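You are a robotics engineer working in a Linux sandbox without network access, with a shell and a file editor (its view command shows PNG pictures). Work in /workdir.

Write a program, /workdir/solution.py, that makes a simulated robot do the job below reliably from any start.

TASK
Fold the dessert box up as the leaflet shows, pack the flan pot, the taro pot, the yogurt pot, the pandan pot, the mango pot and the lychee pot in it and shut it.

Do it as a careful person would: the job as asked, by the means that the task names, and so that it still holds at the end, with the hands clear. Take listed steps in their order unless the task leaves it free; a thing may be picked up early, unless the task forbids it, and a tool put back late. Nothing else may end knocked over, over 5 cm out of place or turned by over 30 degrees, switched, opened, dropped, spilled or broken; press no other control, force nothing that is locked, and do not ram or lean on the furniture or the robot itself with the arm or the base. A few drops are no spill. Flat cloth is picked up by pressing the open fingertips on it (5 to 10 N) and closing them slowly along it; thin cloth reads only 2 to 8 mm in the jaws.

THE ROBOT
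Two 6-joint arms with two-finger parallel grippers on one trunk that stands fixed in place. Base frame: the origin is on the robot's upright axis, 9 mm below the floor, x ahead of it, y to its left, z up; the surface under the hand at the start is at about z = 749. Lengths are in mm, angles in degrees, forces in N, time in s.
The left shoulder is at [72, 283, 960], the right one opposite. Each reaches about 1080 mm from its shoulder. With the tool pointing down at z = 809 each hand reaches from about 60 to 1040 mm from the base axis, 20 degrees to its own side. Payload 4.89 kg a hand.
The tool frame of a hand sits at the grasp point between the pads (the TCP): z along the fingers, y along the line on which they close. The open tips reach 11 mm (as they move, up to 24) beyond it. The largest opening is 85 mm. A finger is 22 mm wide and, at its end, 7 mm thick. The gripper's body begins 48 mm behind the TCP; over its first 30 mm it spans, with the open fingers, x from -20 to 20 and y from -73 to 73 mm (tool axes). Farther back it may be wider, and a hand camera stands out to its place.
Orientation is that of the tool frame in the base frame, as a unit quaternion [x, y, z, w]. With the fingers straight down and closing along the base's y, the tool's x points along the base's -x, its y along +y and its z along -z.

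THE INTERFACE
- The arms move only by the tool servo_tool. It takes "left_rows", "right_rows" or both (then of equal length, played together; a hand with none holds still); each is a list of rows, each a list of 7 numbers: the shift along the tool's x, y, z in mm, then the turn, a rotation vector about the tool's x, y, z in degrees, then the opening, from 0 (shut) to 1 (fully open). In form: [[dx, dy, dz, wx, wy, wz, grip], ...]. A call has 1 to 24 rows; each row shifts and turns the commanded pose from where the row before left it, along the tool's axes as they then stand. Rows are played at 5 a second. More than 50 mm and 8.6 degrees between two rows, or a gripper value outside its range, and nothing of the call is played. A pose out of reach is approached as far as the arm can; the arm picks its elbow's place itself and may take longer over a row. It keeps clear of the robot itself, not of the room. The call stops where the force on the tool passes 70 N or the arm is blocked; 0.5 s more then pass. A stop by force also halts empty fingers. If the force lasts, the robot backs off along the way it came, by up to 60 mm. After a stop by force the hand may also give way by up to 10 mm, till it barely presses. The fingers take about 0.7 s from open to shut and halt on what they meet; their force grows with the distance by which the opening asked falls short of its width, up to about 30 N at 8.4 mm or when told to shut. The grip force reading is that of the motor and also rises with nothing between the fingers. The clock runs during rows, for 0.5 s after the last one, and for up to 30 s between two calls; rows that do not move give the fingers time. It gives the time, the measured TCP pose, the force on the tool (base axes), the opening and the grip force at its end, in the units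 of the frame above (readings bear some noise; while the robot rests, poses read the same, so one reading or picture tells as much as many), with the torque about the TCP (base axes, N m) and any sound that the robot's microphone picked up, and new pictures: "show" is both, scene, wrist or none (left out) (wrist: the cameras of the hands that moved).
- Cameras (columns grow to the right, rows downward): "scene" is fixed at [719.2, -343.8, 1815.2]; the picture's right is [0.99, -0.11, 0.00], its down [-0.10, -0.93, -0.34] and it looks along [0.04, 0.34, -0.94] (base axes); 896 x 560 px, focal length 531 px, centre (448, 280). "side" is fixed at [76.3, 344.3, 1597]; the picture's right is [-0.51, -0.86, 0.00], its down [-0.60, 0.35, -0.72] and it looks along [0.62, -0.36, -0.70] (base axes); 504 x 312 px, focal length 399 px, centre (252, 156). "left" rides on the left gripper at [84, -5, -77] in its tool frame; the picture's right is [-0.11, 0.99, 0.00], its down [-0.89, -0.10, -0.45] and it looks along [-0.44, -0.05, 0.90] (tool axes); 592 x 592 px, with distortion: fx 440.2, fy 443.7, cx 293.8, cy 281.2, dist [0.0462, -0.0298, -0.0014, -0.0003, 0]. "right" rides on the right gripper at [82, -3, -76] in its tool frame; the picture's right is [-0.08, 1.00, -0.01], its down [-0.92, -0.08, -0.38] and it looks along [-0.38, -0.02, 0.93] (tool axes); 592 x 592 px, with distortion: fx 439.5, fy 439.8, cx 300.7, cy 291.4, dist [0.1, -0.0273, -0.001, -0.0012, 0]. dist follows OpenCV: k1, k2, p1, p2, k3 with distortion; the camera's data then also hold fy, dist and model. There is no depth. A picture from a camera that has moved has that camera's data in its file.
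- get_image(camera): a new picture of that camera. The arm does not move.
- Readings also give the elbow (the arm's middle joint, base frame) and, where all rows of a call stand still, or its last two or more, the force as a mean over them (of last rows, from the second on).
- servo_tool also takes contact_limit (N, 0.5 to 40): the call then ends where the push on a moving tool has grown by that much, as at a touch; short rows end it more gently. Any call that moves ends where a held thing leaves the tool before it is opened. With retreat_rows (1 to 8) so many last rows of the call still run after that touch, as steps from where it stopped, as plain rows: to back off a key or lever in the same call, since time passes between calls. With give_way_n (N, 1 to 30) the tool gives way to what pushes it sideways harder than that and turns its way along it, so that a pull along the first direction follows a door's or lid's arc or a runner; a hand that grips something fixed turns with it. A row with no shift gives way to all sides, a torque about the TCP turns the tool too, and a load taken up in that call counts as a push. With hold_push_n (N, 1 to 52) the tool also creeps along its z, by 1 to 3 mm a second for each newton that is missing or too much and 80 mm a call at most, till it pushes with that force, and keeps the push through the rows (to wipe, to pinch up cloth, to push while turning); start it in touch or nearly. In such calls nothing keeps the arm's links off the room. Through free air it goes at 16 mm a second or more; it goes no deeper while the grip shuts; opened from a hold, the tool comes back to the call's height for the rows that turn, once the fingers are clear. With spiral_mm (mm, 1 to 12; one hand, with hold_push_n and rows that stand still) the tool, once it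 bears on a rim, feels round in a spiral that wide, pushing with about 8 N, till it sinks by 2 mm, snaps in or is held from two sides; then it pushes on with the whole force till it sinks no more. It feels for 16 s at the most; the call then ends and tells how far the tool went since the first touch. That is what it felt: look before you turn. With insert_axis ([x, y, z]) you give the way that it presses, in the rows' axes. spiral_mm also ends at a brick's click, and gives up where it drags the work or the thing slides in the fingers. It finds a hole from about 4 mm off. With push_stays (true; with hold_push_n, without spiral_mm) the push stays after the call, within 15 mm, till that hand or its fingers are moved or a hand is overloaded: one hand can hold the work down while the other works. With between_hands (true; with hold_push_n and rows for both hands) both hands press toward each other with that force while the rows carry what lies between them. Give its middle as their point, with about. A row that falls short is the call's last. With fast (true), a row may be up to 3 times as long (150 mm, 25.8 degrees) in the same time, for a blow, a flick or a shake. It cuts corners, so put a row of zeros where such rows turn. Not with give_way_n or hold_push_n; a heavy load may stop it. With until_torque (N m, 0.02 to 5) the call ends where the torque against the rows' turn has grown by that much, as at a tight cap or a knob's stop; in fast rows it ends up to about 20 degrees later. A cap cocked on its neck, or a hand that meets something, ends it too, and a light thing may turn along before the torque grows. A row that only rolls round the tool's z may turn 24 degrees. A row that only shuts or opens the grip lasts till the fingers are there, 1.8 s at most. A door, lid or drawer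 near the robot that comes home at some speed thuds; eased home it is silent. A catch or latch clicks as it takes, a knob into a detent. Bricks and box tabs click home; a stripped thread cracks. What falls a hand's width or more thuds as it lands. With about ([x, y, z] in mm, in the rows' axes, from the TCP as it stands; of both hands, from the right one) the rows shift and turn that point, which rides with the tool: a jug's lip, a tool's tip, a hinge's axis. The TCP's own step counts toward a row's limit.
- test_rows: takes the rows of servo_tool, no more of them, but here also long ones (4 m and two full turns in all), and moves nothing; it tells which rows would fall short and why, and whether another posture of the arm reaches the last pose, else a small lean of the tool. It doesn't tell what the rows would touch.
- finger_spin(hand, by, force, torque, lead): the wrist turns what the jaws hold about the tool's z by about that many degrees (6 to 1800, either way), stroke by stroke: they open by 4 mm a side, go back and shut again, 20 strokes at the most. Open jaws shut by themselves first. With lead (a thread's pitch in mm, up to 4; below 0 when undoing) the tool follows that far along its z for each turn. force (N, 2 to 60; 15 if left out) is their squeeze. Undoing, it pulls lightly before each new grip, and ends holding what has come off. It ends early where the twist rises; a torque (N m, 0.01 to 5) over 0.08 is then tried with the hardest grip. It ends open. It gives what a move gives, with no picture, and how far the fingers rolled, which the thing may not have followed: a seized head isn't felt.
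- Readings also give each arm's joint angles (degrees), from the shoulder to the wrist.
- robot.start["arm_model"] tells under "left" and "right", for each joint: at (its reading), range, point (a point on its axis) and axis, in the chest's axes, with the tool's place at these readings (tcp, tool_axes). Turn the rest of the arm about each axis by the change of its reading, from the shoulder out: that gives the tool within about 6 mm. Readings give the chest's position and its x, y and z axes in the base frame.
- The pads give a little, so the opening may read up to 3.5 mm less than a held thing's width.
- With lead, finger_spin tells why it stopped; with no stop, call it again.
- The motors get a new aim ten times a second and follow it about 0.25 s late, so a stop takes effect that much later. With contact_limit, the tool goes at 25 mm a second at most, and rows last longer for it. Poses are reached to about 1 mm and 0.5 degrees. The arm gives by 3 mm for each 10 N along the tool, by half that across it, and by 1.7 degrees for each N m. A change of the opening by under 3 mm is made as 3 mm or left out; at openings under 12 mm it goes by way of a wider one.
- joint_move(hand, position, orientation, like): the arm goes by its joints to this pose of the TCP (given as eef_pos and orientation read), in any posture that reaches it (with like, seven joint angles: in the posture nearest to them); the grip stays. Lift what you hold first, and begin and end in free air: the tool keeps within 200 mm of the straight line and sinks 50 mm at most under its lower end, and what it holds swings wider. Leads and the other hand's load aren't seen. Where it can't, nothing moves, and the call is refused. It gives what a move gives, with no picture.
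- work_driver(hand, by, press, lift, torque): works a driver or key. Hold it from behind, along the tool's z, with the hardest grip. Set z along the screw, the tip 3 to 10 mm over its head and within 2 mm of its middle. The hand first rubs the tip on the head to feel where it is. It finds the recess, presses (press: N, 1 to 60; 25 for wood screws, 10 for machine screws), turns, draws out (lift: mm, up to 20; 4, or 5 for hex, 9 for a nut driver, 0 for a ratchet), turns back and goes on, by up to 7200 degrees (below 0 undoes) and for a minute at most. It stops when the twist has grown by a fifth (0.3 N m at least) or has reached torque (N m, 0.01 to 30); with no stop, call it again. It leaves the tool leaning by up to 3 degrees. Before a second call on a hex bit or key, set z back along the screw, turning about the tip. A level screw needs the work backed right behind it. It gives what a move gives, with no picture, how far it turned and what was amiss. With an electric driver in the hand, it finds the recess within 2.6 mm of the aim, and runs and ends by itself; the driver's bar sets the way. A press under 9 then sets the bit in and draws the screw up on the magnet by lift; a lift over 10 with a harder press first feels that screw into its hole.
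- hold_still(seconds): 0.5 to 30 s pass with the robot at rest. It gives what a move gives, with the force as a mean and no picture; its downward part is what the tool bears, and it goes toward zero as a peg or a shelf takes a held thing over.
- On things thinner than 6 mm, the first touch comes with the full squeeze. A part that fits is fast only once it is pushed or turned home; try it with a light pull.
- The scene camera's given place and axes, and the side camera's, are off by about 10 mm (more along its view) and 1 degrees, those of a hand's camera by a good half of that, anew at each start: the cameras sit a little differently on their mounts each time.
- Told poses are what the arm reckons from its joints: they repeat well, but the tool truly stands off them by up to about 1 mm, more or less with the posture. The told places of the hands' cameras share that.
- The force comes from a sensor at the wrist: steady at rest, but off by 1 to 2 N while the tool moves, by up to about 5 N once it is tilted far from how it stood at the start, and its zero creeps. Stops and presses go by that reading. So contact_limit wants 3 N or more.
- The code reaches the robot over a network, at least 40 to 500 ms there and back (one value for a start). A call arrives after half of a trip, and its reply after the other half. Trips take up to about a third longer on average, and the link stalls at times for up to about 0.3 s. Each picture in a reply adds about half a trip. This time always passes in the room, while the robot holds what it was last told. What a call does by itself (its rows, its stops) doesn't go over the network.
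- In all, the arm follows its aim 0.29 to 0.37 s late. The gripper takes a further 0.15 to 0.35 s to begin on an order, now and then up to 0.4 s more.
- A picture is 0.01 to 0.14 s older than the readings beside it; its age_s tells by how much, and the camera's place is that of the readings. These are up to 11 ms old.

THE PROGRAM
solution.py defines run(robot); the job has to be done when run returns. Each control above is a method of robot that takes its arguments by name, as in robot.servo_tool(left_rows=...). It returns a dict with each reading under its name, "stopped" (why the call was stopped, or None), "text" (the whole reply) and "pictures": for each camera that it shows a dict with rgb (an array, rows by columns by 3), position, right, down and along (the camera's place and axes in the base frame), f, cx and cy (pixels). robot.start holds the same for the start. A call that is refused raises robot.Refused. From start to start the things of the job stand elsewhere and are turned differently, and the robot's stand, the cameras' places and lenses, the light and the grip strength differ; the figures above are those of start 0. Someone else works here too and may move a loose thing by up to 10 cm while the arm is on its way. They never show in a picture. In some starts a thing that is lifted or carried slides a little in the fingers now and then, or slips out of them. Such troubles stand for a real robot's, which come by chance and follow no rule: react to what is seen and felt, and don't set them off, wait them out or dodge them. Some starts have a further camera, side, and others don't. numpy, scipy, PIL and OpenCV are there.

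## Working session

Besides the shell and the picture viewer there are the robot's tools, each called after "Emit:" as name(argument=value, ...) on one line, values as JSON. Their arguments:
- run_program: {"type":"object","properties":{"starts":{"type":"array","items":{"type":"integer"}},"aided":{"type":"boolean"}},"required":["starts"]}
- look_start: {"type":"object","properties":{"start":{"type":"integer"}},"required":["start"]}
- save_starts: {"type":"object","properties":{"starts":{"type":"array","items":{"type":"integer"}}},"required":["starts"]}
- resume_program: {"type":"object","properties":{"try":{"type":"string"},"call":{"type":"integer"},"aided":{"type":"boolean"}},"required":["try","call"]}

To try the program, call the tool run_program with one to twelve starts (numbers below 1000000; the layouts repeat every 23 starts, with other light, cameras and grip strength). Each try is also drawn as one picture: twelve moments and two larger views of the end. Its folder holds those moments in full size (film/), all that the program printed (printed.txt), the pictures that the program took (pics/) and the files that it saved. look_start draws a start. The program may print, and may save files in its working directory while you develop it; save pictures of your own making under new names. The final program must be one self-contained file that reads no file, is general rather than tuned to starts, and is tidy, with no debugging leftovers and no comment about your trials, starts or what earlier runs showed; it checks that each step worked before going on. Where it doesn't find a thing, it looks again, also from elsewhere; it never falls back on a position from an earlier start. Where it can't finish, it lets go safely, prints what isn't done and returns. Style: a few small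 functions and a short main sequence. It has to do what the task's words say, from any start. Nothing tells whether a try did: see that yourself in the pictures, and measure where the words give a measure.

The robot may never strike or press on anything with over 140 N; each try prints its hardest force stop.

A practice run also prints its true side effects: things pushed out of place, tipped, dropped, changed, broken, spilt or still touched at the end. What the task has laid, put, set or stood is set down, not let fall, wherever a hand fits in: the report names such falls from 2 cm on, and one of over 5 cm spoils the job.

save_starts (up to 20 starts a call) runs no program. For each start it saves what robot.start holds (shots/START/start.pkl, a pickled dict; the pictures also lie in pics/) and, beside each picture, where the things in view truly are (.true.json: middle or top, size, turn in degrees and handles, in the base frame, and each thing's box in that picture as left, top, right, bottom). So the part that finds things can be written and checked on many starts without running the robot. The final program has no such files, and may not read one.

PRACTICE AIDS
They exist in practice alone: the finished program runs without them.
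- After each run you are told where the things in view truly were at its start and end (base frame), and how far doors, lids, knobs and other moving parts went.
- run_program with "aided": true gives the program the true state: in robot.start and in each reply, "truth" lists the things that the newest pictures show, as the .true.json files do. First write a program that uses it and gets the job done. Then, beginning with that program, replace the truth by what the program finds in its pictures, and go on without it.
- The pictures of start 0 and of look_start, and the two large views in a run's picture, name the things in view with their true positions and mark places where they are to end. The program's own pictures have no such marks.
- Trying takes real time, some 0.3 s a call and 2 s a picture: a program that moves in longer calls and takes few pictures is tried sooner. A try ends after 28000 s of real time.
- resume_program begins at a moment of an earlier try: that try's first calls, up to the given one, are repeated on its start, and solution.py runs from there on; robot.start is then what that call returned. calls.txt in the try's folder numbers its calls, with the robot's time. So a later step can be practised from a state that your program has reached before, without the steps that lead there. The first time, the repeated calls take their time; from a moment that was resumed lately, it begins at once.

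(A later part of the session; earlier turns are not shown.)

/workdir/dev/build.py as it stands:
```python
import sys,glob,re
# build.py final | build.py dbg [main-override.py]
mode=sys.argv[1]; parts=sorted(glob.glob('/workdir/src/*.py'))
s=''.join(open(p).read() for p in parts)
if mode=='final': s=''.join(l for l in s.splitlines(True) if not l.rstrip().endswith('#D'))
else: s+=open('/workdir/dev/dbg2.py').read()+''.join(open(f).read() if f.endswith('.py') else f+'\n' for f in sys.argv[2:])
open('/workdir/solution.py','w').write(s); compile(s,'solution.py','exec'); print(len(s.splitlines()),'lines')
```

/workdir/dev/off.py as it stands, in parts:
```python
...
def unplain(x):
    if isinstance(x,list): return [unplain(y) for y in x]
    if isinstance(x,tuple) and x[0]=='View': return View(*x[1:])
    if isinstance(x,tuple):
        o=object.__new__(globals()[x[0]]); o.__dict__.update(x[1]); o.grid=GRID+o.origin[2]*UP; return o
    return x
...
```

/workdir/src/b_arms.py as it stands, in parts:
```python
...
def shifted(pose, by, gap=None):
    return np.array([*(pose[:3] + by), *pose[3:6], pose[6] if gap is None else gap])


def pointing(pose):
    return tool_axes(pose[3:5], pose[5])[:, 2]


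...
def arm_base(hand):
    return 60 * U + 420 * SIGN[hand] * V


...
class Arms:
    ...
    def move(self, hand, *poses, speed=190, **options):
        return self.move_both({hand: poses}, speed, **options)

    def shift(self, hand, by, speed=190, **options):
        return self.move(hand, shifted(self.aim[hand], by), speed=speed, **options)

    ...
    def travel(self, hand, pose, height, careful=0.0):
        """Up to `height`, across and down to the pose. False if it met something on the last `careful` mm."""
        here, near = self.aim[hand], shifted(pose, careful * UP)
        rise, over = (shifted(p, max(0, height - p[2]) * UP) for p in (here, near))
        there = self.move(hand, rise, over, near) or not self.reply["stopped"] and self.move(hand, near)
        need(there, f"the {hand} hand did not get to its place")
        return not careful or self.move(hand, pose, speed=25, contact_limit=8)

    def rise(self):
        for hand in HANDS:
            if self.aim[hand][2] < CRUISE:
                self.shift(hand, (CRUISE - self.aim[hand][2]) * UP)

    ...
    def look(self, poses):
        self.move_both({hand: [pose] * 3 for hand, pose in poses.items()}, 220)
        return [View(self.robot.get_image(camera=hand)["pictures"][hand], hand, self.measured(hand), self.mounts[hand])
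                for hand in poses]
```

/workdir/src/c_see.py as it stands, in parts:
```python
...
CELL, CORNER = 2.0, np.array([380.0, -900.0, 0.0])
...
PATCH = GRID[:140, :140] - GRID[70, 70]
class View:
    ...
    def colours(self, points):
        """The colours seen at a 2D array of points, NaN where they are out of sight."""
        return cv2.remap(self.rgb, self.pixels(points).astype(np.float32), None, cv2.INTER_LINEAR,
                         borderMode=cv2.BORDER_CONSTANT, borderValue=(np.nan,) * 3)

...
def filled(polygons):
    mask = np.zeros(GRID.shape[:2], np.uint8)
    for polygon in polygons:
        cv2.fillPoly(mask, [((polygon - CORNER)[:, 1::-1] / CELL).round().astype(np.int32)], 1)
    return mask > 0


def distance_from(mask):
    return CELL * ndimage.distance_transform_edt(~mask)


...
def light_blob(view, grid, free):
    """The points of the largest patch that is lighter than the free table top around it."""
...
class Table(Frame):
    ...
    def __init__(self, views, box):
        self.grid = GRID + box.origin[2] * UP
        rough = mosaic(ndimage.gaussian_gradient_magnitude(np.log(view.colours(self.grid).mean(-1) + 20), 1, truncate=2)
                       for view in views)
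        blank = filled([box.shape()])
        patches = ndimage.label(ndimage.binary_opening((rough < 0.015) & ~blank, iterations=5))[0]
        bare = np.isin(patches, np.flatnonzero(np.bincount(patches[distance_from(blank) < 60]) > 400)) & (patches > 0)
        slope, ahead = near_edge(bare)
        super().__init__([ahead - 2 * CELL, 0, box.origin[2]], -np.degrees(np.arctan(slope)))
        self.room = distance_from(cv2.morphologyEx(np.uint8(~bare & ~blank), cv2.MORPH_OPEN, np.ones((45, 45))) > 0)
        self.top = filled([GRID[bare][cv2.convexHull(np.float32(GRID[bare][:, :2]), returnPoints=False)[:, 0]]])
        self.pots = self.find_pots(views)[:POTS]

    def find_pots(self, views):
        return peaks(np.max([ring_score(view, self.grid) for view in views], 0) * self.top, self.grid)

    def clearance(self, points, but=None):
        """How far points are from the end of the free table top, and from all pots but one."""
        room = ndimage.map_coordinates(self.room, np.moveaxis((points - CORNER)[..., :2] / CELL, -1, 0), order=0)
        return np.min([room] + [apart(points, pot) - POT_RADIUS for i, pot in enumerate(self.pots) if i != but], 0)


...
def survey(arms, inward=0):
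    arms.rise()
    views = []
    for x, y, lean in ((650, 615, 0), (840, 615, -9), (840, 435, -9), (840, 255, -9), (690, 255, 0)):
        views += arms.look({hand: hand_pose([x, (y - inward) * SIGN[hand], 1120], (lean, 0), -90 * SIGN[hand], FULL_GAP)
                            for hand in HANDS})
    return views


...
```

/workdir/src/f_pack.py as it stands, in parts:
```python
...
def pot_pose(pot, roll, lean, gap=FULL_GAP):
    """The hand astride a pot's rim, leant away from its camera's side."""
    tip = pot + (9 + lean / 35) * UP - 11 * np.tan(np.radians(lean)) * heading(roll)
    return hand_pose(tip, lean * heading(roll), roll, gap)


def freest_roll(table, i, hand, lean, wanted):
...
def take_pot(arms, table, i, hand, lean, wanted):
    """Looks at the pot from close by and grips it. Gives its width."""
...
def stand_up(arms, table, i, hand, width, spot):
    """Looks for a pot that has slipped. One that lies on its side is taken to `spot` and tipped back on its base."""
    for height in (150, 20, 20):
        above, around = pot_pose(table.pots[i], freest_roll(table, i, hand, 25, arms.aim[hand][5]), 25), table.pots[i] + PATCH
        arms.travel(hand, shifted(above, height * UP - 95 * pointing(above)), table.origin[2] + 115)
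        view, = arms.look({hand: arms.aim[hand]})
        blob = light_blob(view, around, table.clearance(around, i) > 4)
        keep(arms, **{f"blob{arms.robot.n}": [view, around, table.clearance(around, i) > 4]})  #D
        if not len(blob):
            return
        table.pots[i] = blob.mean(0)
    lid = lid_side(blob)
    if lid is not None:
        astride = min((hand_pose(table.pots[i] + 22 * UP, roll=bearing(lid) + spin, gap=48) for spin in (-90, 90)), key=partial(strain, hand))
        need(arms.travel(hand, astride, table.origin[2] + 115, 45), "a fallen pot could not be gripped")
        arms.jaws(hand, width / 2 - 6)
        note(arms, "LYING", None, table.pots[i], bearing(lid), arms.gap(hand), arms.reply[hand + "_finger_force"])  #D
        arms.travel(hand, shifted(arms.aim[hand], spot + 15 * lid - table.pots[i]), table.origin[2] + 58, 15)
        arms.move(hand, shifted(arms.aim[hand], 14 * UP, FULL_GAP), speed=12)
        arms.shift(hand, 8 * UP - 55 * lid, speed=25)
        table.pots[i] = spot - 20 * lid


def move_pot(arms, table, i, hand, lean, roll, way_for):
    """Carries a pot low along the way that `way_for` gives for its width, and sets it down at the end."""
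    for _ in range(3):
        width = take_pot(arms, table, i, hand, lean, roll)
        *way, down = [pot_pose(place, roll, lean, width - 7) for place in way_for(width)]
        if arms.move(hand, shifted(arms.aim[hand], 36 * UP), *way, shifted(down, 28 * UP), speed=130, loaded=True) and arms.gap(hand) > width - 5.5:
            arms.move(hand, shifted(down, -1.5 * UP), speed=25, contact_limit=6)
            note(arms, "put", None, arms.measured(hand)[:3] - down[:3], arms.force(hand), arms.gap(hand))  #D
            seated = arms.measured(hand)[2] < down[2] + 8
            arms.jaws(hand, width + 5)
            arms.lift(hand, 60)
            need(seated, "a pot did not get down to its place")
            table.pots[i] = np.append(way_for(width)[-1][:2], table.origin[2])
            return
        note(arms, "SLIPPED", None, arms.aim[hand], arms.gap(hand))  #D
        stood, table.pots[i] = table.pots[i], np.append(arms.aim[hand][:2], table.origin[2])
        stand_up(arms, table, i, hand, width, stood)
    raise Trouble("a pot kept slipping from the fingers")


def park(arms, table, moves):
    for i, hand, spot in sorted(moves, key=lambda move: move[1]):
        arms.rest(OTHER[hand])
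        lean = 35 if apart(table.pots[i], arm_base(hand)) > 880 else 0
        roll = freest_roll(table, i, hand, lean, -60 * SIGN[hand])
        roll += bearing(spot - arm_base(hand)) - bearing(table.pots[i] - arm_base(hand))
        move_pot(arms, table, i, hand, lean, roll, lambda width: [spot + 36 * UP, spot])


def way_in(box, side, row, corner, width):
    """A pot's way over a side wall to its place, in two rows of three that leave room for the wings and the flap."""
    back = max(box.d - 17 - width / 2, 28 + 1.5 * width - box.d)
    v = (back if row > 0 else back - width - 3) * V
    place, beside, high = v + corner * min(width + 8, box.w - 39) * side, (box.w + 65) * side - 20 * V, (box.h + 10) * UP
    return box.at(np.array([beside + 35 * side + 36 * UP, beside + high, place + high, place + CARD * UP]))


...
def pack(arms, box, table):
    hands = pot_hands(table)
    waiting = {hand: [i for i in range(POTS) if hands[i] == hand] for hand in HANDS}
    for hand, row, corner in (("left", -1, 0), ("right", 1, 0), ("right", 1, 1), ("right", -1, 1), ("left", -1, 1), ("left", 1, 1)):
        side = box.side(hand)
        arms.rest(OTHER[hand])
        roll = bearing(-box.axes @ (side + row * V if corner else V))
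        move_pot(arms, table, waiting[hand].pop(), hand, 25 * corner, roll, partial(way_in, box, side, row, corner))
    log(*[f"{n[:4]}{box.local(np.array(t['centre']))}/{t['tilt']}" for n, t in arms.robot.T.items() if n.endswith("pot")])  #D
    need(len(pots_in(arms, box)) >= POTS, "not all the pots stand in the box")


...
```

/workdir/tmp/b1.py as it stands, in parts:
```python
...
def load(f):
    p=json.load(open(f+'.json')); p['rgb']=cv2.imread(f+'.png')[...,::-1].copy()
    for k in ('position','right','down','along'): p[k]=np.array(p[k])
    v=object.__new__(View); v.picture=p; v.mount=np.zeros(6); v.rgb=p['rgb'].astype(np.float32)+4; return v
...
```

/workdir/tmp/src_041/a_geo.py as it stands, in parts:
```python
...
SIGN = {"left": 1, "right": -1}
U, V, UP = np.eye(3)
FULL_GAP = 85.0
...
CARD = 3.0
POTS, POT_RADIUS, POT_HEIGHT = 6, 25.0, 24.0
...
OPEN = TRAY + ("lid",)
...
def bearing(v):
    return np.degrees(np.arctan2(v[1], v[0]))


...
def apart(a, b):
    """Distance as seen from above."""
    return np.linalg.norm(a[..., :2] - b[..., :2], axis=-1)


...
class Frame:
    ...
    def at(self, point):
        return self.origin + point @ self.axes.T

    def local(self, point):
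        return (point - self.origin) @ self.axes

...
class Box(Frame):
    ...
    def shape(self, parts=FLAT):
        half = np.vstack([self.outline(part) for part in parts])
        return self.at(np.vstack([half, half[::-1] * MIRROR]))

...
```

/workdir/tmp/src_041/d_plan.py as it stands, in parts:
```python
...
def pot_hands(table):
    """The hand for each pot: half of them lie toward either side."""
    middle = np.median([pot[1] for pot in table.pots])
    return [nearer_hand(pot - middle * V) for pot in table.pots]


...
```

Emit:
run_program(starts=[3,10,11,12,14,16], aided=true)

```text
start 3: the program ran to its end; ended at 275 s after 129 calls; force stops 0; side effects: none; picture: runs/042_start3/film.png
truly, at the start (base frame, mm): dessert box middle [770.0, -167.0, 732.0], turned 149.0 degrees; flan pot middle [987.0, 59.0, 743.0], turned -45.0 degrees; dessert box inside top [769.0, -168.0, 734.0], turned 149.0 degrees; taro pot middle [612.0, -479.0, 743.0], turned 172.0 degrees; yogurt pot middle [722.0, -590.0, 743.0], turned -42.0 degrees; pandan pot middle [1018.0, -624.0, 743.0], turned 13.0 degrees; mango pot middle [793.0, 104.0, 743.0], turned 131.0 degrees; lychee pot middle [817.0, 231.0, 743.0], turned -162.0 degrees; dessert box lid flap middle [614.0, -427.0, 732.0], turned to 0.0 degrees (shut 90.0, open 0.0); dessert box lid middle [664.0, -344.0, 732.0], turned to -0.0 degrees (shut 90.0, open 0.0); dessert box right lid wing middle [569.0, -291.0, 732.0], turned to 0.0 degrees (shut 90.0, open 0.0); dessert box right front ear middle [721.0, -14.0, 732.0], turned to -0.0 degrees (shut 90.0, open 0.0); dessert box right side middle [667.0, -105.0, 732.0], turned to 0.0 degrees (shut 90.0, open 0.0); dessert box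 left lid wing middle [755.0, -403.0, 732.0], turned to 0.0 degrees (shut 90.0, open 0.0); dessert box back wall middle [715.0, -258.0, 732.0], turned to -0.0 degrees (shut 90.0, open 0.0); dessert box right back ear middle [613.0, -196.0, 732.0], turned to 0.0 degrees (shut 90.0, open 0.0)
truly, at the end (base frame, mm): dessert box middle [770.0, -167.0, 733.0], turned 149.0 degrees; flan pot middle [987.0, 59.0, 743.0], turned -45.0 degrees; dessert box inside top [769.0, -168.0, 734.0], turned 149.0 degrees; taro pot middle [599.0, -543.0, 755.0], turned 115.0 degrees; yogurt pot middle [740.0, -589.0, 755.0], turned -32.0 degrees; pandan pot middle [1018.0, -624.0, 743.0], turned 13.0 degrees; mango pot middle [793.0, 104.0, 743.0], turned 131.0 degrees; lychee pot middle [827.0, 242.0, 743.0], turned -164.0 degrees; dessert box lid flap middle [614.0, -427.0, 732.0], turned to 0.0 degrees (shut 90.0, open 0.0); dessert box left lid wing middle [755.0, -403.0, 733.0], turned to 0.0 degrees (shut 90.0, open 0.0); dessert box lid middle [664.0, -344.0, 733.0], turned to -0.0 degrees (shut 90.0, open 0.0); dessert box right lid wing middle [569.0, -291.0, 733.0], turned to -0.0 degrees (shut 90.0, open 0.0); dessert box back wall middle [715.0, -258.0, 733.0], turned to 0.0 degrees (shut 90.0, open 0.0); dessert box left back ear middle [818.0, -318.0, 733.0], turned to 0.0 degrees (shut 90.0, open 0.0); dessert box right back ear middle [613.0, -196.0, 733.0], turned to 0.0 degrees (shut 90.0, open 0.0); dessert box left side middle [872.0, -228.0, 733.0], turned to 0.0 degrees (shut 90.0, open 0.0)
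truly, parts that move: dessert box lid flap turns from 90 (shut) to 0 (open) degrees: 0 at the start, 0 to 0 on the way, 0 at the end; dessert box lid turns from 90 (shut) to 0 (open) degrees: -0 at the start, -0 to -0 on the way, -0 at the end; dessert box right lid wing turns from 90 (shut) to 0 (open) degrees: 0 at the start, 0 to 0 on the way, -0 at the end; dessert box right front ear turns from 90 (shut) to 0 (open) degrees: -0 at the start, -0 to -0 on the way, 0 at the end; dessert box right side turns from 90 (shut) to 0 (open) degrees: 0 at the start, 0 to 0 on the way, 0 at the end; dessert box left lid wing turns from 90 (shut) to 0 (open) degrees: 0 at the start, 0 to 0 on the way, 0 at the end; dessert box back wall turns from 90 (shut) to 0 (open) degrees: -0 at the start, -0 to -0 on the way, 0 at the end; dessert box right back ear turns from 90 (shut) to 0 (open) degrees: 0 at the start, 0 to 0 on the way, 0 at the end

start 10: the program ran to its end; ended at 230 s after 128 calls; force stops 0; side effects: none; picture: runs/042_start10/film.png
truly, at the start (base frame, mm): dessert box middle [769.0, -149.0, 738.0], turned -158.0 degrees; flan pot middle [607.0, -623.0, 748.0], turned 92.0 degrees; dessert box inside top [770.0, -150.0, 739.0], turned -158.0 degrees; taro pot middle [928.0, -476.0, 748.0], turned -148.0 degrees; yogurt pot middle [671.0, -476.0, 748.0], turned 21.0 degrees; pandan pot middle [1030.0, 162.0, 748.0], turned -51.0 degrees; mango pot middle [822.0, 188.0, 748.0], turned -121.0 degrees; lychee pot middle [776.0, 263.0, 748.0], turned 32.0 degrees; dessert box right lid wing middle [741.0, -387.0, 738.0], turned to 0.0 degrees (shut 90.0, open 0.0); dessert box right back ear middle [692.0, -294.0, 738.0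], turned to 0.0 degrees (shut 90.0, open 0.0); dessert box inner wall middle [707.0, 5.0, 738.0], turned to -0.0 degrees (shut 90.0, open 0.0); dessert box wall top middle [718.0, -22.0, 738.0], turned to -0.0 degrees (shut 90.0, open 0.0); dessert box right side middle [652.0, -196.0, 738.0], turned to 0.0 degrees (shut 90.0, open 0.0); dessert box lid middle [847.0, -340.0, 738.0], turned to 0.0 degrees (shut 90.0, open 0.0); dessert box front wall middle [729.0, -50.0, 738.0], turned to -0.0 degrees (shut 90.0, open 0.0); dessert box back wall middle [809.0, -247.0, 738.0], turned to -0.0 degrees (shut 90.0, open 0.0)
truly, at the end (base frame, mm): dessert box middle [769.0, -149.0, 738.0], turned -158.0 degrees; flan pot middle [600.0, -612.0, 758.0], turned 37.0 degrees; dessert box inside top [770.0, -150.0, 739.0], turned -158.0 degrees; taro pot middle [928.0, -476.0, 748.0], turned -148.0 degrees; yogurt pot middle [663.0, -480.0, 758.0], turned -29.0 degrees; pandan pot middle [1030.0, 162.0, 748.0], turned -51.0 degrees; mango pot middle [822.0, 188.0, 748.0], turned -121.0 degrees; lychee pot middle [767.0, 276.0, 757.0], turned 38.0 degrees; dessert box right lid wing middle [741.0, -387.0, 738.0], turned to 0.0 degrees (shut 90.0, open 0.0); dessert box lid flap middle [883.0, -430.0, 738.0], turned to 0.0 degrees (shut 90.0, open 0.0); dessert box right back ear middle [692.0, -294.0, 738.0], turned to 0.0 degrees (shut 90.0, open 0.0); dessert box lid middle [847.0, -340.0, 738.0], turned to -0.0 degrees (shut 90.0, open 0.0)
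truly, parts that move: dessert box right lid wing turns from 90 (shut) to 0 (open) degrees: 0 at the start, 0 to 0 on the way, 0 at the end; dessert box right back ear turns from 90 (shut) to 0 (open) degrees: 0 at the start, 0 to 0 on the way, 0 at the end; dessert box inner wall turns from 90 (shut) to 0 (open) degrees: -0 at the start, -0 to -0 on the way, -0 at the end; dessert box wall top turns from 90 (shut) to 0 (open) degrees: -0 at the start, -0 to -0 on the way, -0 at the end; dessert box right side turns from 90 (shut) to 0 (open) degrees: 0 at the start, 0 to 0 on the way, 0 at the end; dessert box lid turns from 90 (shut) to 0 (open) degrees: 0 at the start, 0 to 0 on the way, -0 at the end; dessert box front wall turns from 90 (shut) to 0 (open) degrees: -0 at the start, -0 to -0 on the way, -0 at the end; dessert box back wall turns from 90 (shut) to 0 (open) degrees: -0 at the start, -0 to -0 on the way, 0 at the end

start 11: the program ran to its end; ended at 243 s after 128 calls; force stops 0; side effects: none; picture: runs/042_start11/film.png
truly, at the start (base frame, mm): dessert box middle [820.0, 108.0, 733.0], turned 159.0 degrees; flan pot middle [705.0, 389.0, 743.0], turned -157.0 degrees; dessert box inside top [819.0, 106.0, 735.0], turned 159.0 degrees; taro pot middle [631.0, 299.0, 743.0], turned -35.0 degrees; yogurt pot middle [1018.0, -241.0, 743.0], turned -7.0 degrees; pandan pot middle [1013.0, -443.0, 743.0], turned 46.0 degrees; mango pot middle [819.0, -362.0, 743.0], turned 61.0 degrees; lychee pot middle [855.0, 405.0, 743.0], turned -16.0 degrees; dessert box right front ear middle [740.0, 255.0, 733.0], turned to -0.0 degrees (shut 90.0, open 0.0); dessert box right side middle [701.0, 155.0, 733.0], turned to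 0.0 degrees (shut 90.0, open 0.0); dessert box wall top middle [872.0, 242.0, 733.0], turned to -0.0 degrees (shut 90.0, open 0.0); dessert box inner wall middle [884.0, 272.0, 733.0], turned to -0.0 degrees (shut 90.0, open 0.0); dessert box front wall middle [860.0, 211.0, 733.0], turned to -0.0 degrees (shut 90.0, open 0.0); dessert box right back ear middle [662.0, 55.0, 733.0], turned to 0.0 degrees (shut 90.0, open 0.0)
truly, at the end (base frame, mm): dessert box middle [820.0, 108.0, 733.0], turned 159.0 degrees; flan pot middle [708.0, 394.0, 754.0], turned 153.0 degrees; dessert box inside top [819.0, 106.0, 735.0], turned 159.0 degrees; taro pot middle [630.0, 301.0, 754.0], turned -39.0 degrees; yogurt pot middle [1018.0, -241.0, 743.0], turned -7.0 degrees; pandan pot middle [1013.0, -443.0, 743.0], turned 46.0 degrees; mango pot middle [825.0, -375.0, 753.0], turned 28.0 degrees; lychee pot middle [855.0, 405.0, 743.0], turned -16.0 degrees; dessert box lid flap middle [706.0, -186.0, 733.0], turned to 0.0 degrees (shut 90.0, open 0.0); dessert box left lid wing middle [850.0, -138.0, 733.0], turned to 0.0 degrees (shut 90.0, open 0.0); dessert box lid middle [742.0, -93.0, 733.0], turned to -0.0 degrees (shut 90.0, open 0.0); dessert box right front ear middle [740.0, 255.0, 733.0], turned to 0.0 degrees (shut 90.0, open 0.0); dessert box left back ear middle [901.0, -38.0, 733.0], turned to 0.0 degrees (shut 90.0, open 0.0); dessert box right lid wing middle [632.0, -54.0, 733.0], turned to 0.0 degrees (shut 90.0, open 0.0); dessert box back wall middle [780.0, 5.0, 733.0], turned to 0.0 degrees (shut 90.0, open 0.0); dessert box right side middle [701.0, 155.0, 733.0], turned to 0.0 degrees (shut 90.0, open 0.0)
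truly, parts that move: dessert box right front ear turns from 90 (shut) to 0 (open) degrees: -0 at the start, -0 to -0 on the way, 0 at the end; dessert box right side turns from 90 (shut) to 0 (open) degrees: 0 at the start, 0 to 0 on the way, 0 at the end; dessert box wall top turns from 90 (shut) to 0 (open) degrees: -0 at the start, -0 to -0 on the way, -0 at the end; dessert box inner wall turns from 90 (shut) to 0 (open) degrees: -0 at the start, -0 to -0 on the way, -0 at the end; dessert box front wall turns from 90 (shut) to 0 (open) degrees: -0 at the start, -0 to -0 on the way, 0 at the end; dessert box right back ear turns from 90 (shut) to 0 (open) degrees: 0 at the start, 0 to 0 on the way, 0 at the end; dessert box left lid wing turns from 90 (shut) to 0 (open) degrees: 0 at the start, 0 to 0 on the way, 0 at the end; dessert box lid flap turns from 90 (shut) to 0 (open) degrees: 0 at the start, 0 to 0 on the way, 0 at the end

start 12: the program ran to its end; ended at 227 s after 132 calls; force stops 0; side effects: none; picture: runs/042_start12/film.png
truly, at the start (base frame, mm): dessert box middle [760.0, 3.0, 743.0], turned -151.0 degrees; flan pot middle [766.0, 347.0, 754.0], turned -74.0 degrees; dessert box inside top [760.0, 2.0, 744.0], turned -151.0 degrees; taro pot middle [904.0, -407.0, 754.0], turned -57.0 degrees; yogurt pot middle [703.0, -388.0, 754.0], turned 38.0 degrees; pandan pot middle [647.0, 279.0, 754.0], turned -15.0 degrees; mango pot middle [980.0, 210.0, 754.0], turned -3.0 degrees; lychee pot middle [1027.0, -334.0, 754.0], turned 140.0 degrees; dessert box inner wall middle [684.0, 140.0, 743.0], turned to -0.0 degrees (shut 90.0, open 0.0); dessert box wall top middle [698.0, 116.0, 743.0], turned to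 -0.0 degrees (shut 90.0, open 0.0); dessert box front wall middle [711.0, 91.0, 743.0], turned to -0.0 degrees (shut 90.0, open 0.0); dessert box right lid wing middle [753.0, -226.0, 743.0], turned to 0.0 degrees (shut 90.0, open 0.0); dessert box left front ear middle [822.0, 154.0, 743.0], turned to -0.0 degrees (shut 90.0, open 0.0); dessert box right front ear middle [599.0, 32.0, 743.0], turned to -0.0 degrees (shut 90.0, open 0.0); dessert box right back ear middle [696.0, -145.0, 743.0], turned to 0.0 degrees (shut 90.0, open 0.0); dessert box lid flap middle [897.0, -247.0, 743.0], turned to 0.0 degrees (shut 90.0, open 0.0)
truly, at the end (base frame, mm): dessert box middle [760.0, 3.0, 743.0], turned -151.0 degrees; flan pot middle [679.0, 367.0, 764.0], turned -82.0 degrees; dessert box inside top [760.0, 2.0, 745.0], turned -151.0 degrees; taro pot middle [904.0, -407.0, 754.0], turned -57.0 degrees; yogurt pot middle [709.0, -407.0, 763.0], turned 113.0 degrees; pandan pot middle [649.0, 279.0, 764.0], turned -34.0 degrees; mango pot middle [980.0, 210.0, 754.0], turned -3.0 degrees; lychee pot middle [1027.0, -334.0, 754.0], turned 140.0 degrees; dessert box right lid wing middle [753.0, -226.0, 743.0], turned to 0.0 degrees (shut 90.0, open 0.0); dessert box lid flap middle [897.0, -247.0, 743.0], turned to 0.0 degrees (shut 90.0, open 0.0); dessert box right back ear middle [696.0, -145.0, 743.0], turned to 0.0 degrees (shut 90.0, open 0.0); dessert box lid middle [853.0, -168.0, 743.0], turned to -0.0 degrees (shut 90.0, open 0.0); dessert box back wall middle [808.0, -84.0, 743.0], turned to 0.0 degrees (shut 90.0, open 0.0); dessert box right side middle [648.0, -58.0, 743.0], turned to 0.0 degrees (shut 90.0, open 0.0); dessert box left lid wing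 middle [957.0, -114.0, 743.0], turned to 0.0 degrees (shut 90.0, open 0.0); dessert box inner wall middle [684.0, 140.0, 743.0], turned to -0.0 degrees (shut 90.0, open 0.0)
truly, parts that move: dessert box inner wall turns from 90 (shut) to 0 (open) degrees: -0 at the start, -0 to -0 on the way, -0 at the end; dessert box wall top turns from 90 (shut) to 0 (open) degrees: -0 at the start, -0 to -0 on the way, -0 at the end; dessert box front wall turns from 90 (shut) to 0 (open) degrees: -0 at the start, -0 to -0 on the way, 0 at the end; dessert box right lid wing turns from 90 (shut) to 0 (open) degrees: 0 at the start, 0 to 0 on the way, 0 at the end; dessert box left front ear turns from 90 (shut) to 0 (open) degrees: -0 at the start, -0 to -0 on the way, 0 at the end; dessert box right front ear turns from 90 (shut) to 0 (open) degrees: -0 at the start, -0 to -0 on the way, 0 at the end; dessert box right back ear turns from 90 (shut) to 0 (open) degrees: 0 at the start, 0 to 0 on the way, 0 at the end; dessert box lid flap turns from 90 (shut) to 0 (open) degrees: 0 at the start, 0 to 0 on the way, 0 at the end

start 14: the program ran to its end; ended at 91 s after 52 calls; force stops 0; side effects: none; picture: runs/042_start14/film.png
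truly, at the start (base frame, mm): dessert box middle [824.0, -179.0, 732.0], turned 140.0 degrees; flan pot middle [848.0, 38.0, 744.0], turned 116.0 degrees; dessert box inside top [823.0, -180.0, 734.0], turned 140.0 degrees; taro pot middle [723.0, 49.0, 744.0], turned -121.0 degrees; yogurt pot middle [857.0, -574.0, 744.0], turned -102.0 degrees; pandan pot middle [714.0, -612.0, 744.0], turned 4.0 degrees; mango pot middle [972.0, 4.0, 744.0], turned 39.0 degrees; lychee pot middle [685.0, -525.0, 744.0], turned 78.0 degrees; dessert box lid flap middle [638.0, -397.0, 732.0], turned to 0.0 degrees (shut 90.0, open 0.0); dessert box lid middle [697.0, -328.0, 732.0], turned to -0.0 degrees (shut 90.0, open 0.0); dessert box right lid wing middle [603.0, -253.0, 732.0], turned to 0.0 degrees (shut 90.0, open 0.0); dessert box left lid wing middle [786.0, -408.0, 732.0], turned to 0.0 degrees (shut 90.0, open 0.0); dessert box back wall middle [759.0, -255.0, 732.0], turned to -0.0 degrees (shut 90.0, open 0.0); dessert box right back ear middle [659.0, -170.0, 732.0], turned to 0.0 degrees (shut 90.0, open 0.0); dessert box left back ear middle [859.0, -340.0, 732.0], turned to 0.0 degrees (shut 90.0, open 0.0)
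truly, at the end (base frame, mm): dessert box middle [824.0, -179.0, 732.0], turned 140.0 degrees; flan pot middle [848.0, 38.0, 744.0], turned 116.0 degrees; dessert box inside top [823.0, -180.0, 734.0], turned 140.0 degrees; taro pot middle [723.0, 49.0, 754.0], turned -76.0 degrees; yogurt pot middle [857.0, -574.0, 744.0], turned -102.0 degrees; pandan pot middle [714.0, -612.0, 744.0], turned 4.0 degrees; mango pot middle [972.0, 4.0, 744.0], turned 39.0 degrees; lychee pot middle [685.0, -525.0, 744.0], turned 78.0 degrees; dessert box lid flap middle [638.0, -397.0, 732.0], turned to 0.0 degrees (shut 90.0, open 0.0); dessert box lid middle [697.0, -328.0, 732.0], turned to -0.0 degrees (shut 90.0, open 0.0); dessert box left lid wing middle [786.0, -408.0, 732.0], turned to 0.0 degrees (shut 90.0, open 0.0); dessert box right lid wing middle [603.0, -253.0, 732.0], turned to -0.0 degrees (shut 90.0, open 0.0); dessert box back wall middle [759.0, -255.0, 732.0], turned to -0.0 degrees (shut 90.0, open 0.0)
truly, parts that move: dessert box lid flap turns from 90 (shut) to 0 (open) degrees: 0 at the start, 0 to 0 on the way, 0 at the end; dessert box lid turns from 90 (shut) to 0 (open) degrees: -0 at the start, -0 to -0 on the way, -0 at the end; dessert box right lid wing turns from 90 (shut) to 0 (open) degrees: 0 at the start, 0 to 0 on the way, -0 at the end; dessert box left lid wing turns from 90 (shut) to 0 (open) degrees: 0 at the start, 0 to 0 on the way, 0 at the end; dessert box back wall turns from 90 (shut) to 0 (open) degrees: -0 at the start, -0 to -0 on the way, -0 at the end; dessert box right back ear turns from 90 (shut) to 0 (open) degrees: 0 at the start, 0 to 0 on the way, 0 at the end; dessert box left back ear turns from 90 (shut) to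 0 (open) degrees: 0 at the start, 0 to 0 on the way, 0 at the end; dessert box left side turns from 90 (shut) to 0 (open) degrees: 0 at the start, 0 to 0 on the way, 0 at the end
Not done: fold the box, pack the pots, shut the lid (the left hand did not get to its place).

start 16: the program ran to its end; ended at 317 s after 154 calls; force stops 0; side effects: none; picture: runs/042_start16/film.png
truly, at the start (base frame, mm): dessert box middle [747.0, -94.0, 734.0], turned -161.0 degrees; flan pot middle [605.0, -421.0, 745.0], turned 167.0 degrees; dessert box inside top [748.0, -96.0, 735.0], turned -161.0 degrees; taro pot middle [889.0, 206.0, 745.0], turned 21.0 degrees; yogurt pot middle [735.0, -515.0, 745.0], turned -179.0 degrees; pandan pot middle [940.0, -430.0, 745.0], turned -54.0 degrees; mango pot middle [919.0, 67.0, 745.0], turned -117.0 degrees; lychee pot middle [776.0, 153.0, 745.0], turned -161.0 degrees; dessert box right lid wing middle [717.0, -329.0, 734.0], turned to 0.0 degrees (shut 90.0, open 0.0); dessert box right back ear middle [672.0, -233.0, 734.0], turned to 0.0 degrees (shut 90.0, open 0.0); dessert box right side middle [637.0, -133.0, 734.0], turned to 0.0 degrees (shut 90.0, open 0.0); dessert box lid middle [816.0, -291.0, 734.0], turned to 0.0 degrees (shut 90.0, open 0.0); dessert box back wall middle [783.0, -195.0, 734.0], turned to -0.0 degrees (shut 90.0, open 0.0); dessert box lid flap middle [848.0, -383.0, 734.0], turned to 0.0 degrees (shut 90.0, open 0.0); dessert box right front ear middle [603.0, -34.0, 734.0], turned to -0.0 degrees (shut 90.0, open 0.0)
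truly, at the end (base frame, mm): dessert box middle [747.0, -94.0, 734.0], turned -161.0 degrees; flan pot middle [576.0, -427.0, 754.0], turned -173.0 degrees; dessert box inside top [748.0, -96.0, 736.0], turned -161.0 degrees; taro pot middle [889.0, 206.0, 745.0], turned 21.0 degrees; yogurt pot middle [732.0, -518.0, 753.0], turned 145.0 degrees; pandan pot middle [940.0, -430.0, 745.0], turned -54.0 degrees; mango pot middle [919.0, 67.0, 745.0], turned -117.0 degrees; lychee pot middle [858.0, 153.0, 754.0], turned 165.0 degrees; dessert box right lid wing middle [717.0, -329.0, 734.0], turned to 0.0 degrees (shut 90.0, open 0.0); dessert box right back ear middle [672.0, -233.0, 734.0], turned to 0.0 degrees (shut 90.0, open 0.0); dessert box lid flap middle [848.0, -383.0, 734.0], turned to 0.0 degrees (shut 90.0, open 0.0); dessert box lid middle [816.0, -291.0, 734.0], turned to -0.0 degrees (shut 90.0, open 0.0); dessert box back wall middle [783.0, -195.0, 734.0], turned to 0.0 degrees (shut 90.0, open 0.0); dessert box right side middle [637.0, -133.0, 734.0], turned to 0.0 degrees (shut 90.0, open 0.0); dessert box left lid wing middle [917.0, -260.0, 734.0], turned to 0.0 degrees (shut 90.0, open 0.0); dessert box right front ear middle [603.0, -34.0, 734.0], turned to -0.0 degrees (shut 90.0, open 0.0)
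truly, parts that move: dessert box right lid wing turns from 90 (shut) to 0 (open) degrees: 0 at the start, 0 to 0 on the way, 0 at the end; dessert box right back ear turns from 90 (shut) to 0 (open) degrees: 0 at the start, 0 to 0 on the way, 0 at the end; dessert box right side turns from 90 (shut) to 0 (open) degrees: 0 at the start, 0 to 0 on the way, 0 at the end; dessert box lid turns from 90 (shut) to 0 (open) degrees: 0 at the start, 0 to 0 on the way, -0 at the end; dessert box back wall turns from 90 (shut) to 0 (open) degrees: -0 at the start, -0 to -0 on the way, 0 at the end; dessert box lid flap turns from 90 (shut) to 0 (open) degrees: 0 at the start, 0 to 0 on the way, 0 at the end; dessert box right front ear turns from 90 (shut) to 0 (open) degrees: -0 at the start, -0 to -0 on the way, -0 at the end; dessert box left lid wing turns from 90 (shut) to 0 (open) degrees: 0 at the start, 0 to 0 on the way, 0 at the end
```

```bash
cd /workdir && for s in 3 10 14; do echo == $s; grep -v -E "coarse|fine|table|plan" runs/042_start$s/log.txt | cut -c1-200; done
```

```text
== 3
#39 t83 took 4 l [816.7 230.3] 0.76 roll 50 w 49.47 46.70 20.20
#45 t94 TIPPED ('lychee pot', [816.0, 229.0, 754.0], 82) lid should be -130.00
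blob 321 0.66 227.79 -129.61
#57 t121 LYING [816.6 230.  731. ] -129.61 24.40 19.10
#64 t133 AFTER ('lychee pot', [827.0, 242.0, 743.0], 0) [829.4 245.7 731. ]
#72 t155 took 0 r [ 721.8 -590.1] 0.22 roll 230 w 49.24 47.10 23.20
#78 t169 TIPPED ('yogurt pot', [729.0, -598.0, 755.0], 81) lid should be 50.00
blob 341 0.66 226.63 45.09
#90 t193 LYING [ 727.5 -598.5  731. ] 45.09 24.40 28.90
#97 t205 AFTER ('yogurt pot', [740.0, -589.0, 755.0], 81) [ 707.7 -604.3  731. ]
#103 t221 took 5 r [ 612.  -479.2] 1.16 roll 190 w 49.23 47.10 24.90
#109 t232 TIPPED ('taro pot', [610.0, -481.0, 755.0], 81) lid should be 10.00
blob 2262 0.35 84891.40 117.64
#122 t262 LYING [ 708.3 -414.3  731. ] 117.64 18.90 0.00
#129 t274 AFTER ('taro pot', [599.0, -543.0, 755.0], 81) [ 621.2 -496.9  731. ]
HALT
== 10
#39 t72 took 1 l [776.  263.8] 0.78 roll 310 w 45.06 43.30 19.30
#45 t82 TIPPED ('lychee pot', [777.0, 262.0, 757.0], 82) lid should be 130.00
blob 292 0.69 112.02 129.27
#57 t105 LYING [777.4 261.7 736.1] 129.27 23.70 33.60
#64 t115 AFTER ('lychee pot', [767.0, 276.0, 757.0], 82) [788.7 248.3 736.1]
#72 t135 took 4 r [ 670.8 -475.9] 0.26 roll 230 w 44.99 43.30 19.30
#78 t145 TIPPED ('yogurt pot', [669.0, -475.0, 757.0], 82) lid should be 50.00
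blob 1985 0.30 39519.75 83.76
#90 t166 LYING [ 824.8 -428.   736.1] 83.76 16.30 0.10
#97 t177 AFTER ('yogurt pot', [663.0, -480.0, 758.0], 82) [ 668.6 -495.8  736.1]
#103 t188 took 5 r [ 606.7 -623.2] 1.02 roll 290 w 44.94 45.10 34.00
#109 t199 TIPPED ('flan pot', [602.0, -623.0, 758.0], 82) lid should be 110.00
blob 235 0.58 211.96 115.32
#121 t220 LYING [ 600.2 -621.5  736.1] 115.32 24.10 34.10
#128 t230 AFTER ('flan pot', [600.0, -612.0, 758.0], 82) [ 615.2 -641.3  736.1]
HALT
== 14
#39 t67 took 5 l [722.7  48.6] 0.51 roll 25 w 49.33 46.60 10.80
#45 t77 TIPPED ('taro pot', [723.0, 49.0, 754.0], 82) lid should be -155.00
   >>#46 left hand out of reach, approached as far as the arm can: row 12 (row 12: joint 3 at its end (1 is at the shoulder); short by 8.0 mm and 3.0 degrees)
   >>#47 left hand out of reach, approached as far as the arm can: row 1 (row 1: joint 3 at its end (1 is at the shoulder); short by 7.0 mm and 3.0 degrees)
   >>#49 left hand out of reach, approached as far as the arm can: row 2 (row 2: joint 3 at its end (1 is at the shoulder); short by 13.0 mm and 0.0 degrees)
```

```bash
cd /workdir && for s in 11 12 16; do echo == $s; grep -E "TIPP|blob|LYING|>>" runs/042_start$s/log.txt | cut -c1-130; done; cat > tmp/b2.py <<'E'
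exec(open('/workdir/dev/off.py').read())
out=[]
for f in sorted(glob.glob(f'/workdir/runs/{sys.argv[1]}_*/blob*.pkl'),key=lambda f:(f.split('/')[3],int(re.findall(r'\d+',f)[-1]))):
    v,grid,free=unplain(pickle.load(open(f,'rb')))
    b=light_blob(v,grid,free)
    c=np.nan_to_num(v.colours(grid+24*UP))[...,::-1]*np.where(free,1,.5)[...,None]
    ij=((b-grid[0,0])[:,:2]/2).round().astype(int); m=np.zeros((140,140),bool); m[ij[:,0],ij[:,1]]=1
    c[ndimage.binary_dilation(m)&~m]=(255,255,0)
    out.append(c)
out+=[out[0]*0]*(-len(out)%9)
cv2.imwrite('tmp/m.png',np.vstack([np.hstack(out[i:i+9]) for i in range(0,len(out),9)]).clip(0,255).astype(np.uint8))
E
python3 tmp/b2.py 042
```

```text
== 11
#45 t89 TIPPED ('taro pot', [630.0, 298.0, 753.0], 82) lid should be 15.00
blob 1187 0.43 7069.45 -94.73
#58 t113 LYING [837.2 288.4 732.5] -94.73 16.50 0.10
#77 t149 TIPPED ('flan pot', [706.0, 388.0, 754.0], 82) lid should be 50.00
blob 1534 0.25 7249.49 -118.06
#89 t171 LYING [899.2 274.1 732.5] -118.06 16.50 0.00
#109 t209 TIPPED ('mango pot', [817.0, -363.0, 753.0], 82) lid should be 110.00
blob 1709 0.31 33592.13 125.89
#121 t232 LYING [ 803.4 -171.3  732.5] 125.89 16.50 0.00
== 12
#47 t80 TIPPED ('flan pot', [689.0, 366.0, 764.0], 82) lid should be -175.00
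blob 245 0.49 177.89 -174.15
#59 t100 LYING [688.5 365.9 742. ] -174.15 24.50 22.30
#79 t135 TIPPED ('pandan pot', [646.0, 274.0, 764.0], 82) lid should be 50.00
blob 1363 0.28 25113.42 -122.85
#91 t155 LYING [807.  148.8 742. ] -122.85 17.10 0.10
#112 t193 TIPPED ('yogurt pot', [706.0, -391.0, 764.0], 82) lid should be 40.00
blob 1187 0.27 25467.28 88.45
#125 t216 LYING [ 828.5 -262.1  742. ] 88.45 17.10 0.00
== 16
#65 t125 TIPPED ('lychee pot', [851.0, 149.0, 754.0], 82) lid should be -110.00
blob 1808 0.17 12833.13 -157.04
#77 t150 LYING [854.9 -26.7 732.8] -157.04 16.50 0.00
#99 t200 TIPPED ('yogurt pot', [733.0, -515.0, 754.0], 82) lid should be 50.00
blob 2035 0.34 38198.64 121.79
#112 t228 LYING [ 859.  -365.   732.8] 121.79 15.90 0.00
#131 t266 TIPPED ('flan pot', [603.0, -421.0, 754.0], 82) lid should be 110.00
blob 1325 0.27 7030.65 58.21
#145 t301 LYING [ 755.  -370.1  732.8] 58.21 16.80 0.10
   >>#147 stopped in row 2 (right hand): the held thing left the tool; the commanded pose is now the measured one
```

View /workdir/tmp/m.png

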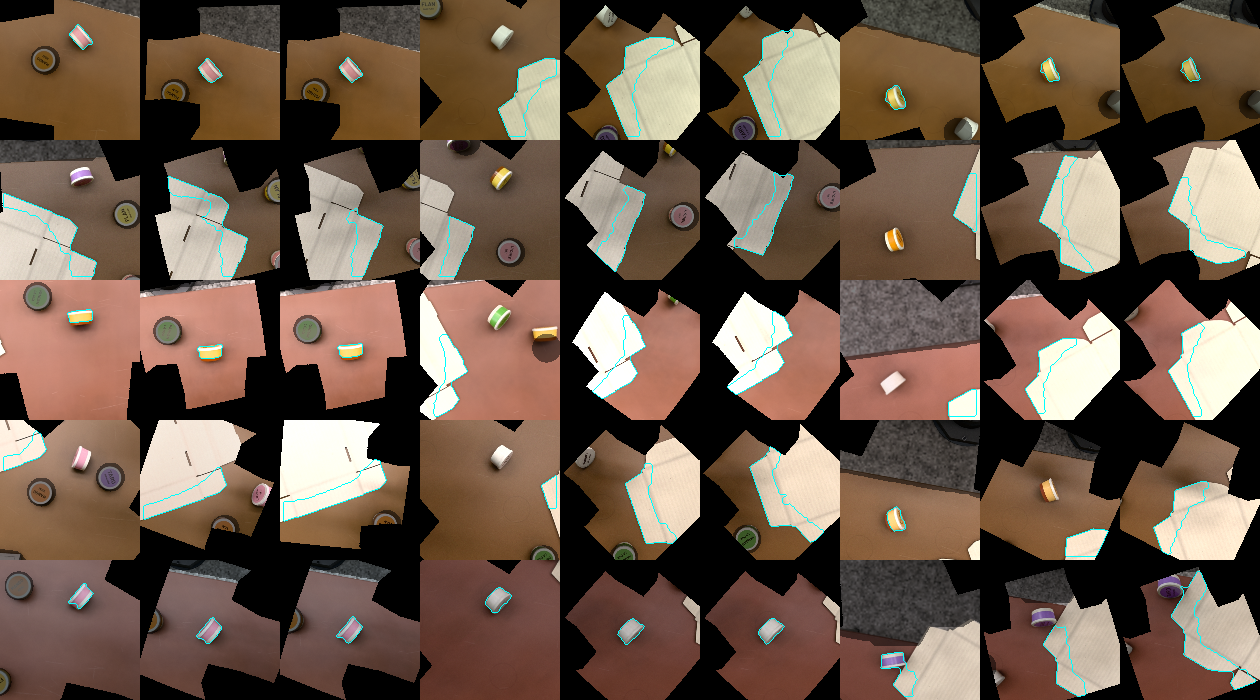

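```bash
cd /workdir && cat > dev/sub.py <<'E'
def sub(f,a,b):
    f='/workdir/src/'+f+'.py' if '/' not in f else f
    s=open(f).read(); assert s.count(a)==1,(f,a,s.count(a)); open(f,'w').write(s.replace(a,b))
E
python3 - <<'E'
exec(open('dev/sub.py').read())
sub('c_see','''        self.pots = self.find_pots(views)[:POTS]
''','''        self.pots, self.off_box = self.find_pots(views)[:POTS], distance_from(blank)
''')
sub('c_see','''        """How far points are from the end of the free table top, and from all pots but one."""
        room = ndimage.map_coordinates(self.room, np.moveaxis((points - CORNER)[..., :2] / CELL, -1, 0), order=0)
''','''        """How far points are from the end of the free table top, from the box and from all pots but one."""
        cells = np.moveaxis((points - CORNER)[..., :2] / CELL, -1, 0)
        room = ndimage.map_coordinates(np.minimum(self.room, self.off_box), cells, order=0)
''')
sub('f_pack','''    for height in (150, 20, 20):
        above, around = pot_pose(table.pots[i], freest_roll(table, i, hand, 25, arms.aim[hand][5]), 25), table.pots[i] + PATCH
        arms.travel(hand, shifted(above, height * UP - 95 * pointing(above)), table.origin[2] + 115)
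        view, = arms.look({hand: arms.aim[hand]})
''','''    arms.rise()
    for height in (150, 20, 20):
        above = pot_pose(table.pots[i], bearing(table.pots[i] - arm_base(hand)) + 115 * SIGN[hand], 25)
        around = table.pots[i] + PATCH
        view, = arms.look({hand: shifted(above, height * UP - 95 * pointing(above))})
''')
sub('f_pack','''        arms.travel(hand, shifted(arms.aim[hand], spot + 15 * lid - table.pots[i]), table.origin[2] + 58, 15)
        arms.move(hand, shifted(arms.aim[hand], 14 * UP, FULL_GAP), speed=12)
        arms.shift(hand, 8 * UP - 55 * lid, speed=25)
        table.pots[i] = spot - 20 * lid
''','''        arms.travel(hand, shifted(arms.aim[hand], spot + 20 * lid - table.pots[i]), table.origin[2] + 58, 15)
        arms.move(hand, shifted(arms.aim[hand], (0.6 * width - 22) * UP, FULL_GAP), speed=8)
        arms.shift(hand, 6 * UP - 65 * lid, speed=25)
        table.pots[i] = spot - 12 * lid
''')
# way_in knows where the pot starts
sub('f_pack','''    """Carries a pot low along the way that `way_for` gives for its width, and sets it down at the end."""
    for _ in range(3):
        width = take_pot(arms, table, i, hand, lean, roll)
        *way, down = [pot_pose(place, roll, lean, width - 7) for place in way_for(width)]
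''','''    """Carries a pot low along the way that `way_for` gives for its place and width, and sets it down at the end."""
    for _ in range(4):
        width = take_pot(arms, table, i, hand, lean, roll)
        places = way_for(table.pots[i], width)
        *way, down = [pot_pose(place, roll, lean, width - 7) for place in places]
''')
sub('f_pack','np.append(way_for(width)[-1][:2], table.origin[2])','np.append(places[-1][:2], table.origin[2])')
sub('f_pack','lambda width: [spot + 36 * UP, spot]','lambda pot, width: [spot + 36 * UP, spot]')
sub('f_pack','''def way_in(box, side, row, corner, width):''','''def way_in(box, side, row, corner, pot, width):''')
sub('f_pack','''    place, beside, high = v + corner * min(width + 8, box.w - 39) * side, (box.w + 65) * side - 20 * V, (box.h + 10) * UP
    return box.at(np.array([beside + 35 * side + 36 * UP, beside + high, place + high, place + CARD * UP]))
''','''    place, start = v + corner * min(width + 8, box.w - 39) * side + CARD * UP, box.local(pot)
    beside = min(box.w + 65, start @ side) * side + min(-20, start @ V / 2) * V
    way = np.vstack([np.linspace(start, beside, 2 + int(apart(start, beside) / 25)), place])
    way[:, 2] = np.interp(apart(way, way.clip([-box.w, -box.d, 0], [box.w, box.d, 0])), [65, 100], [box.h + 10, 36])
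    return box.at(np.vstack([way, place]))
''')
sub('f_pack','''    hands = pot_hands(table)
    waiting''','''    hands, table.off_box = pot_hands(table), distance_from(filled([box.shape(OPEN)]))
    waiting''')
E
python3 dev/build.py dbg dev/t_tip.py
```

```text
1211 lines
```

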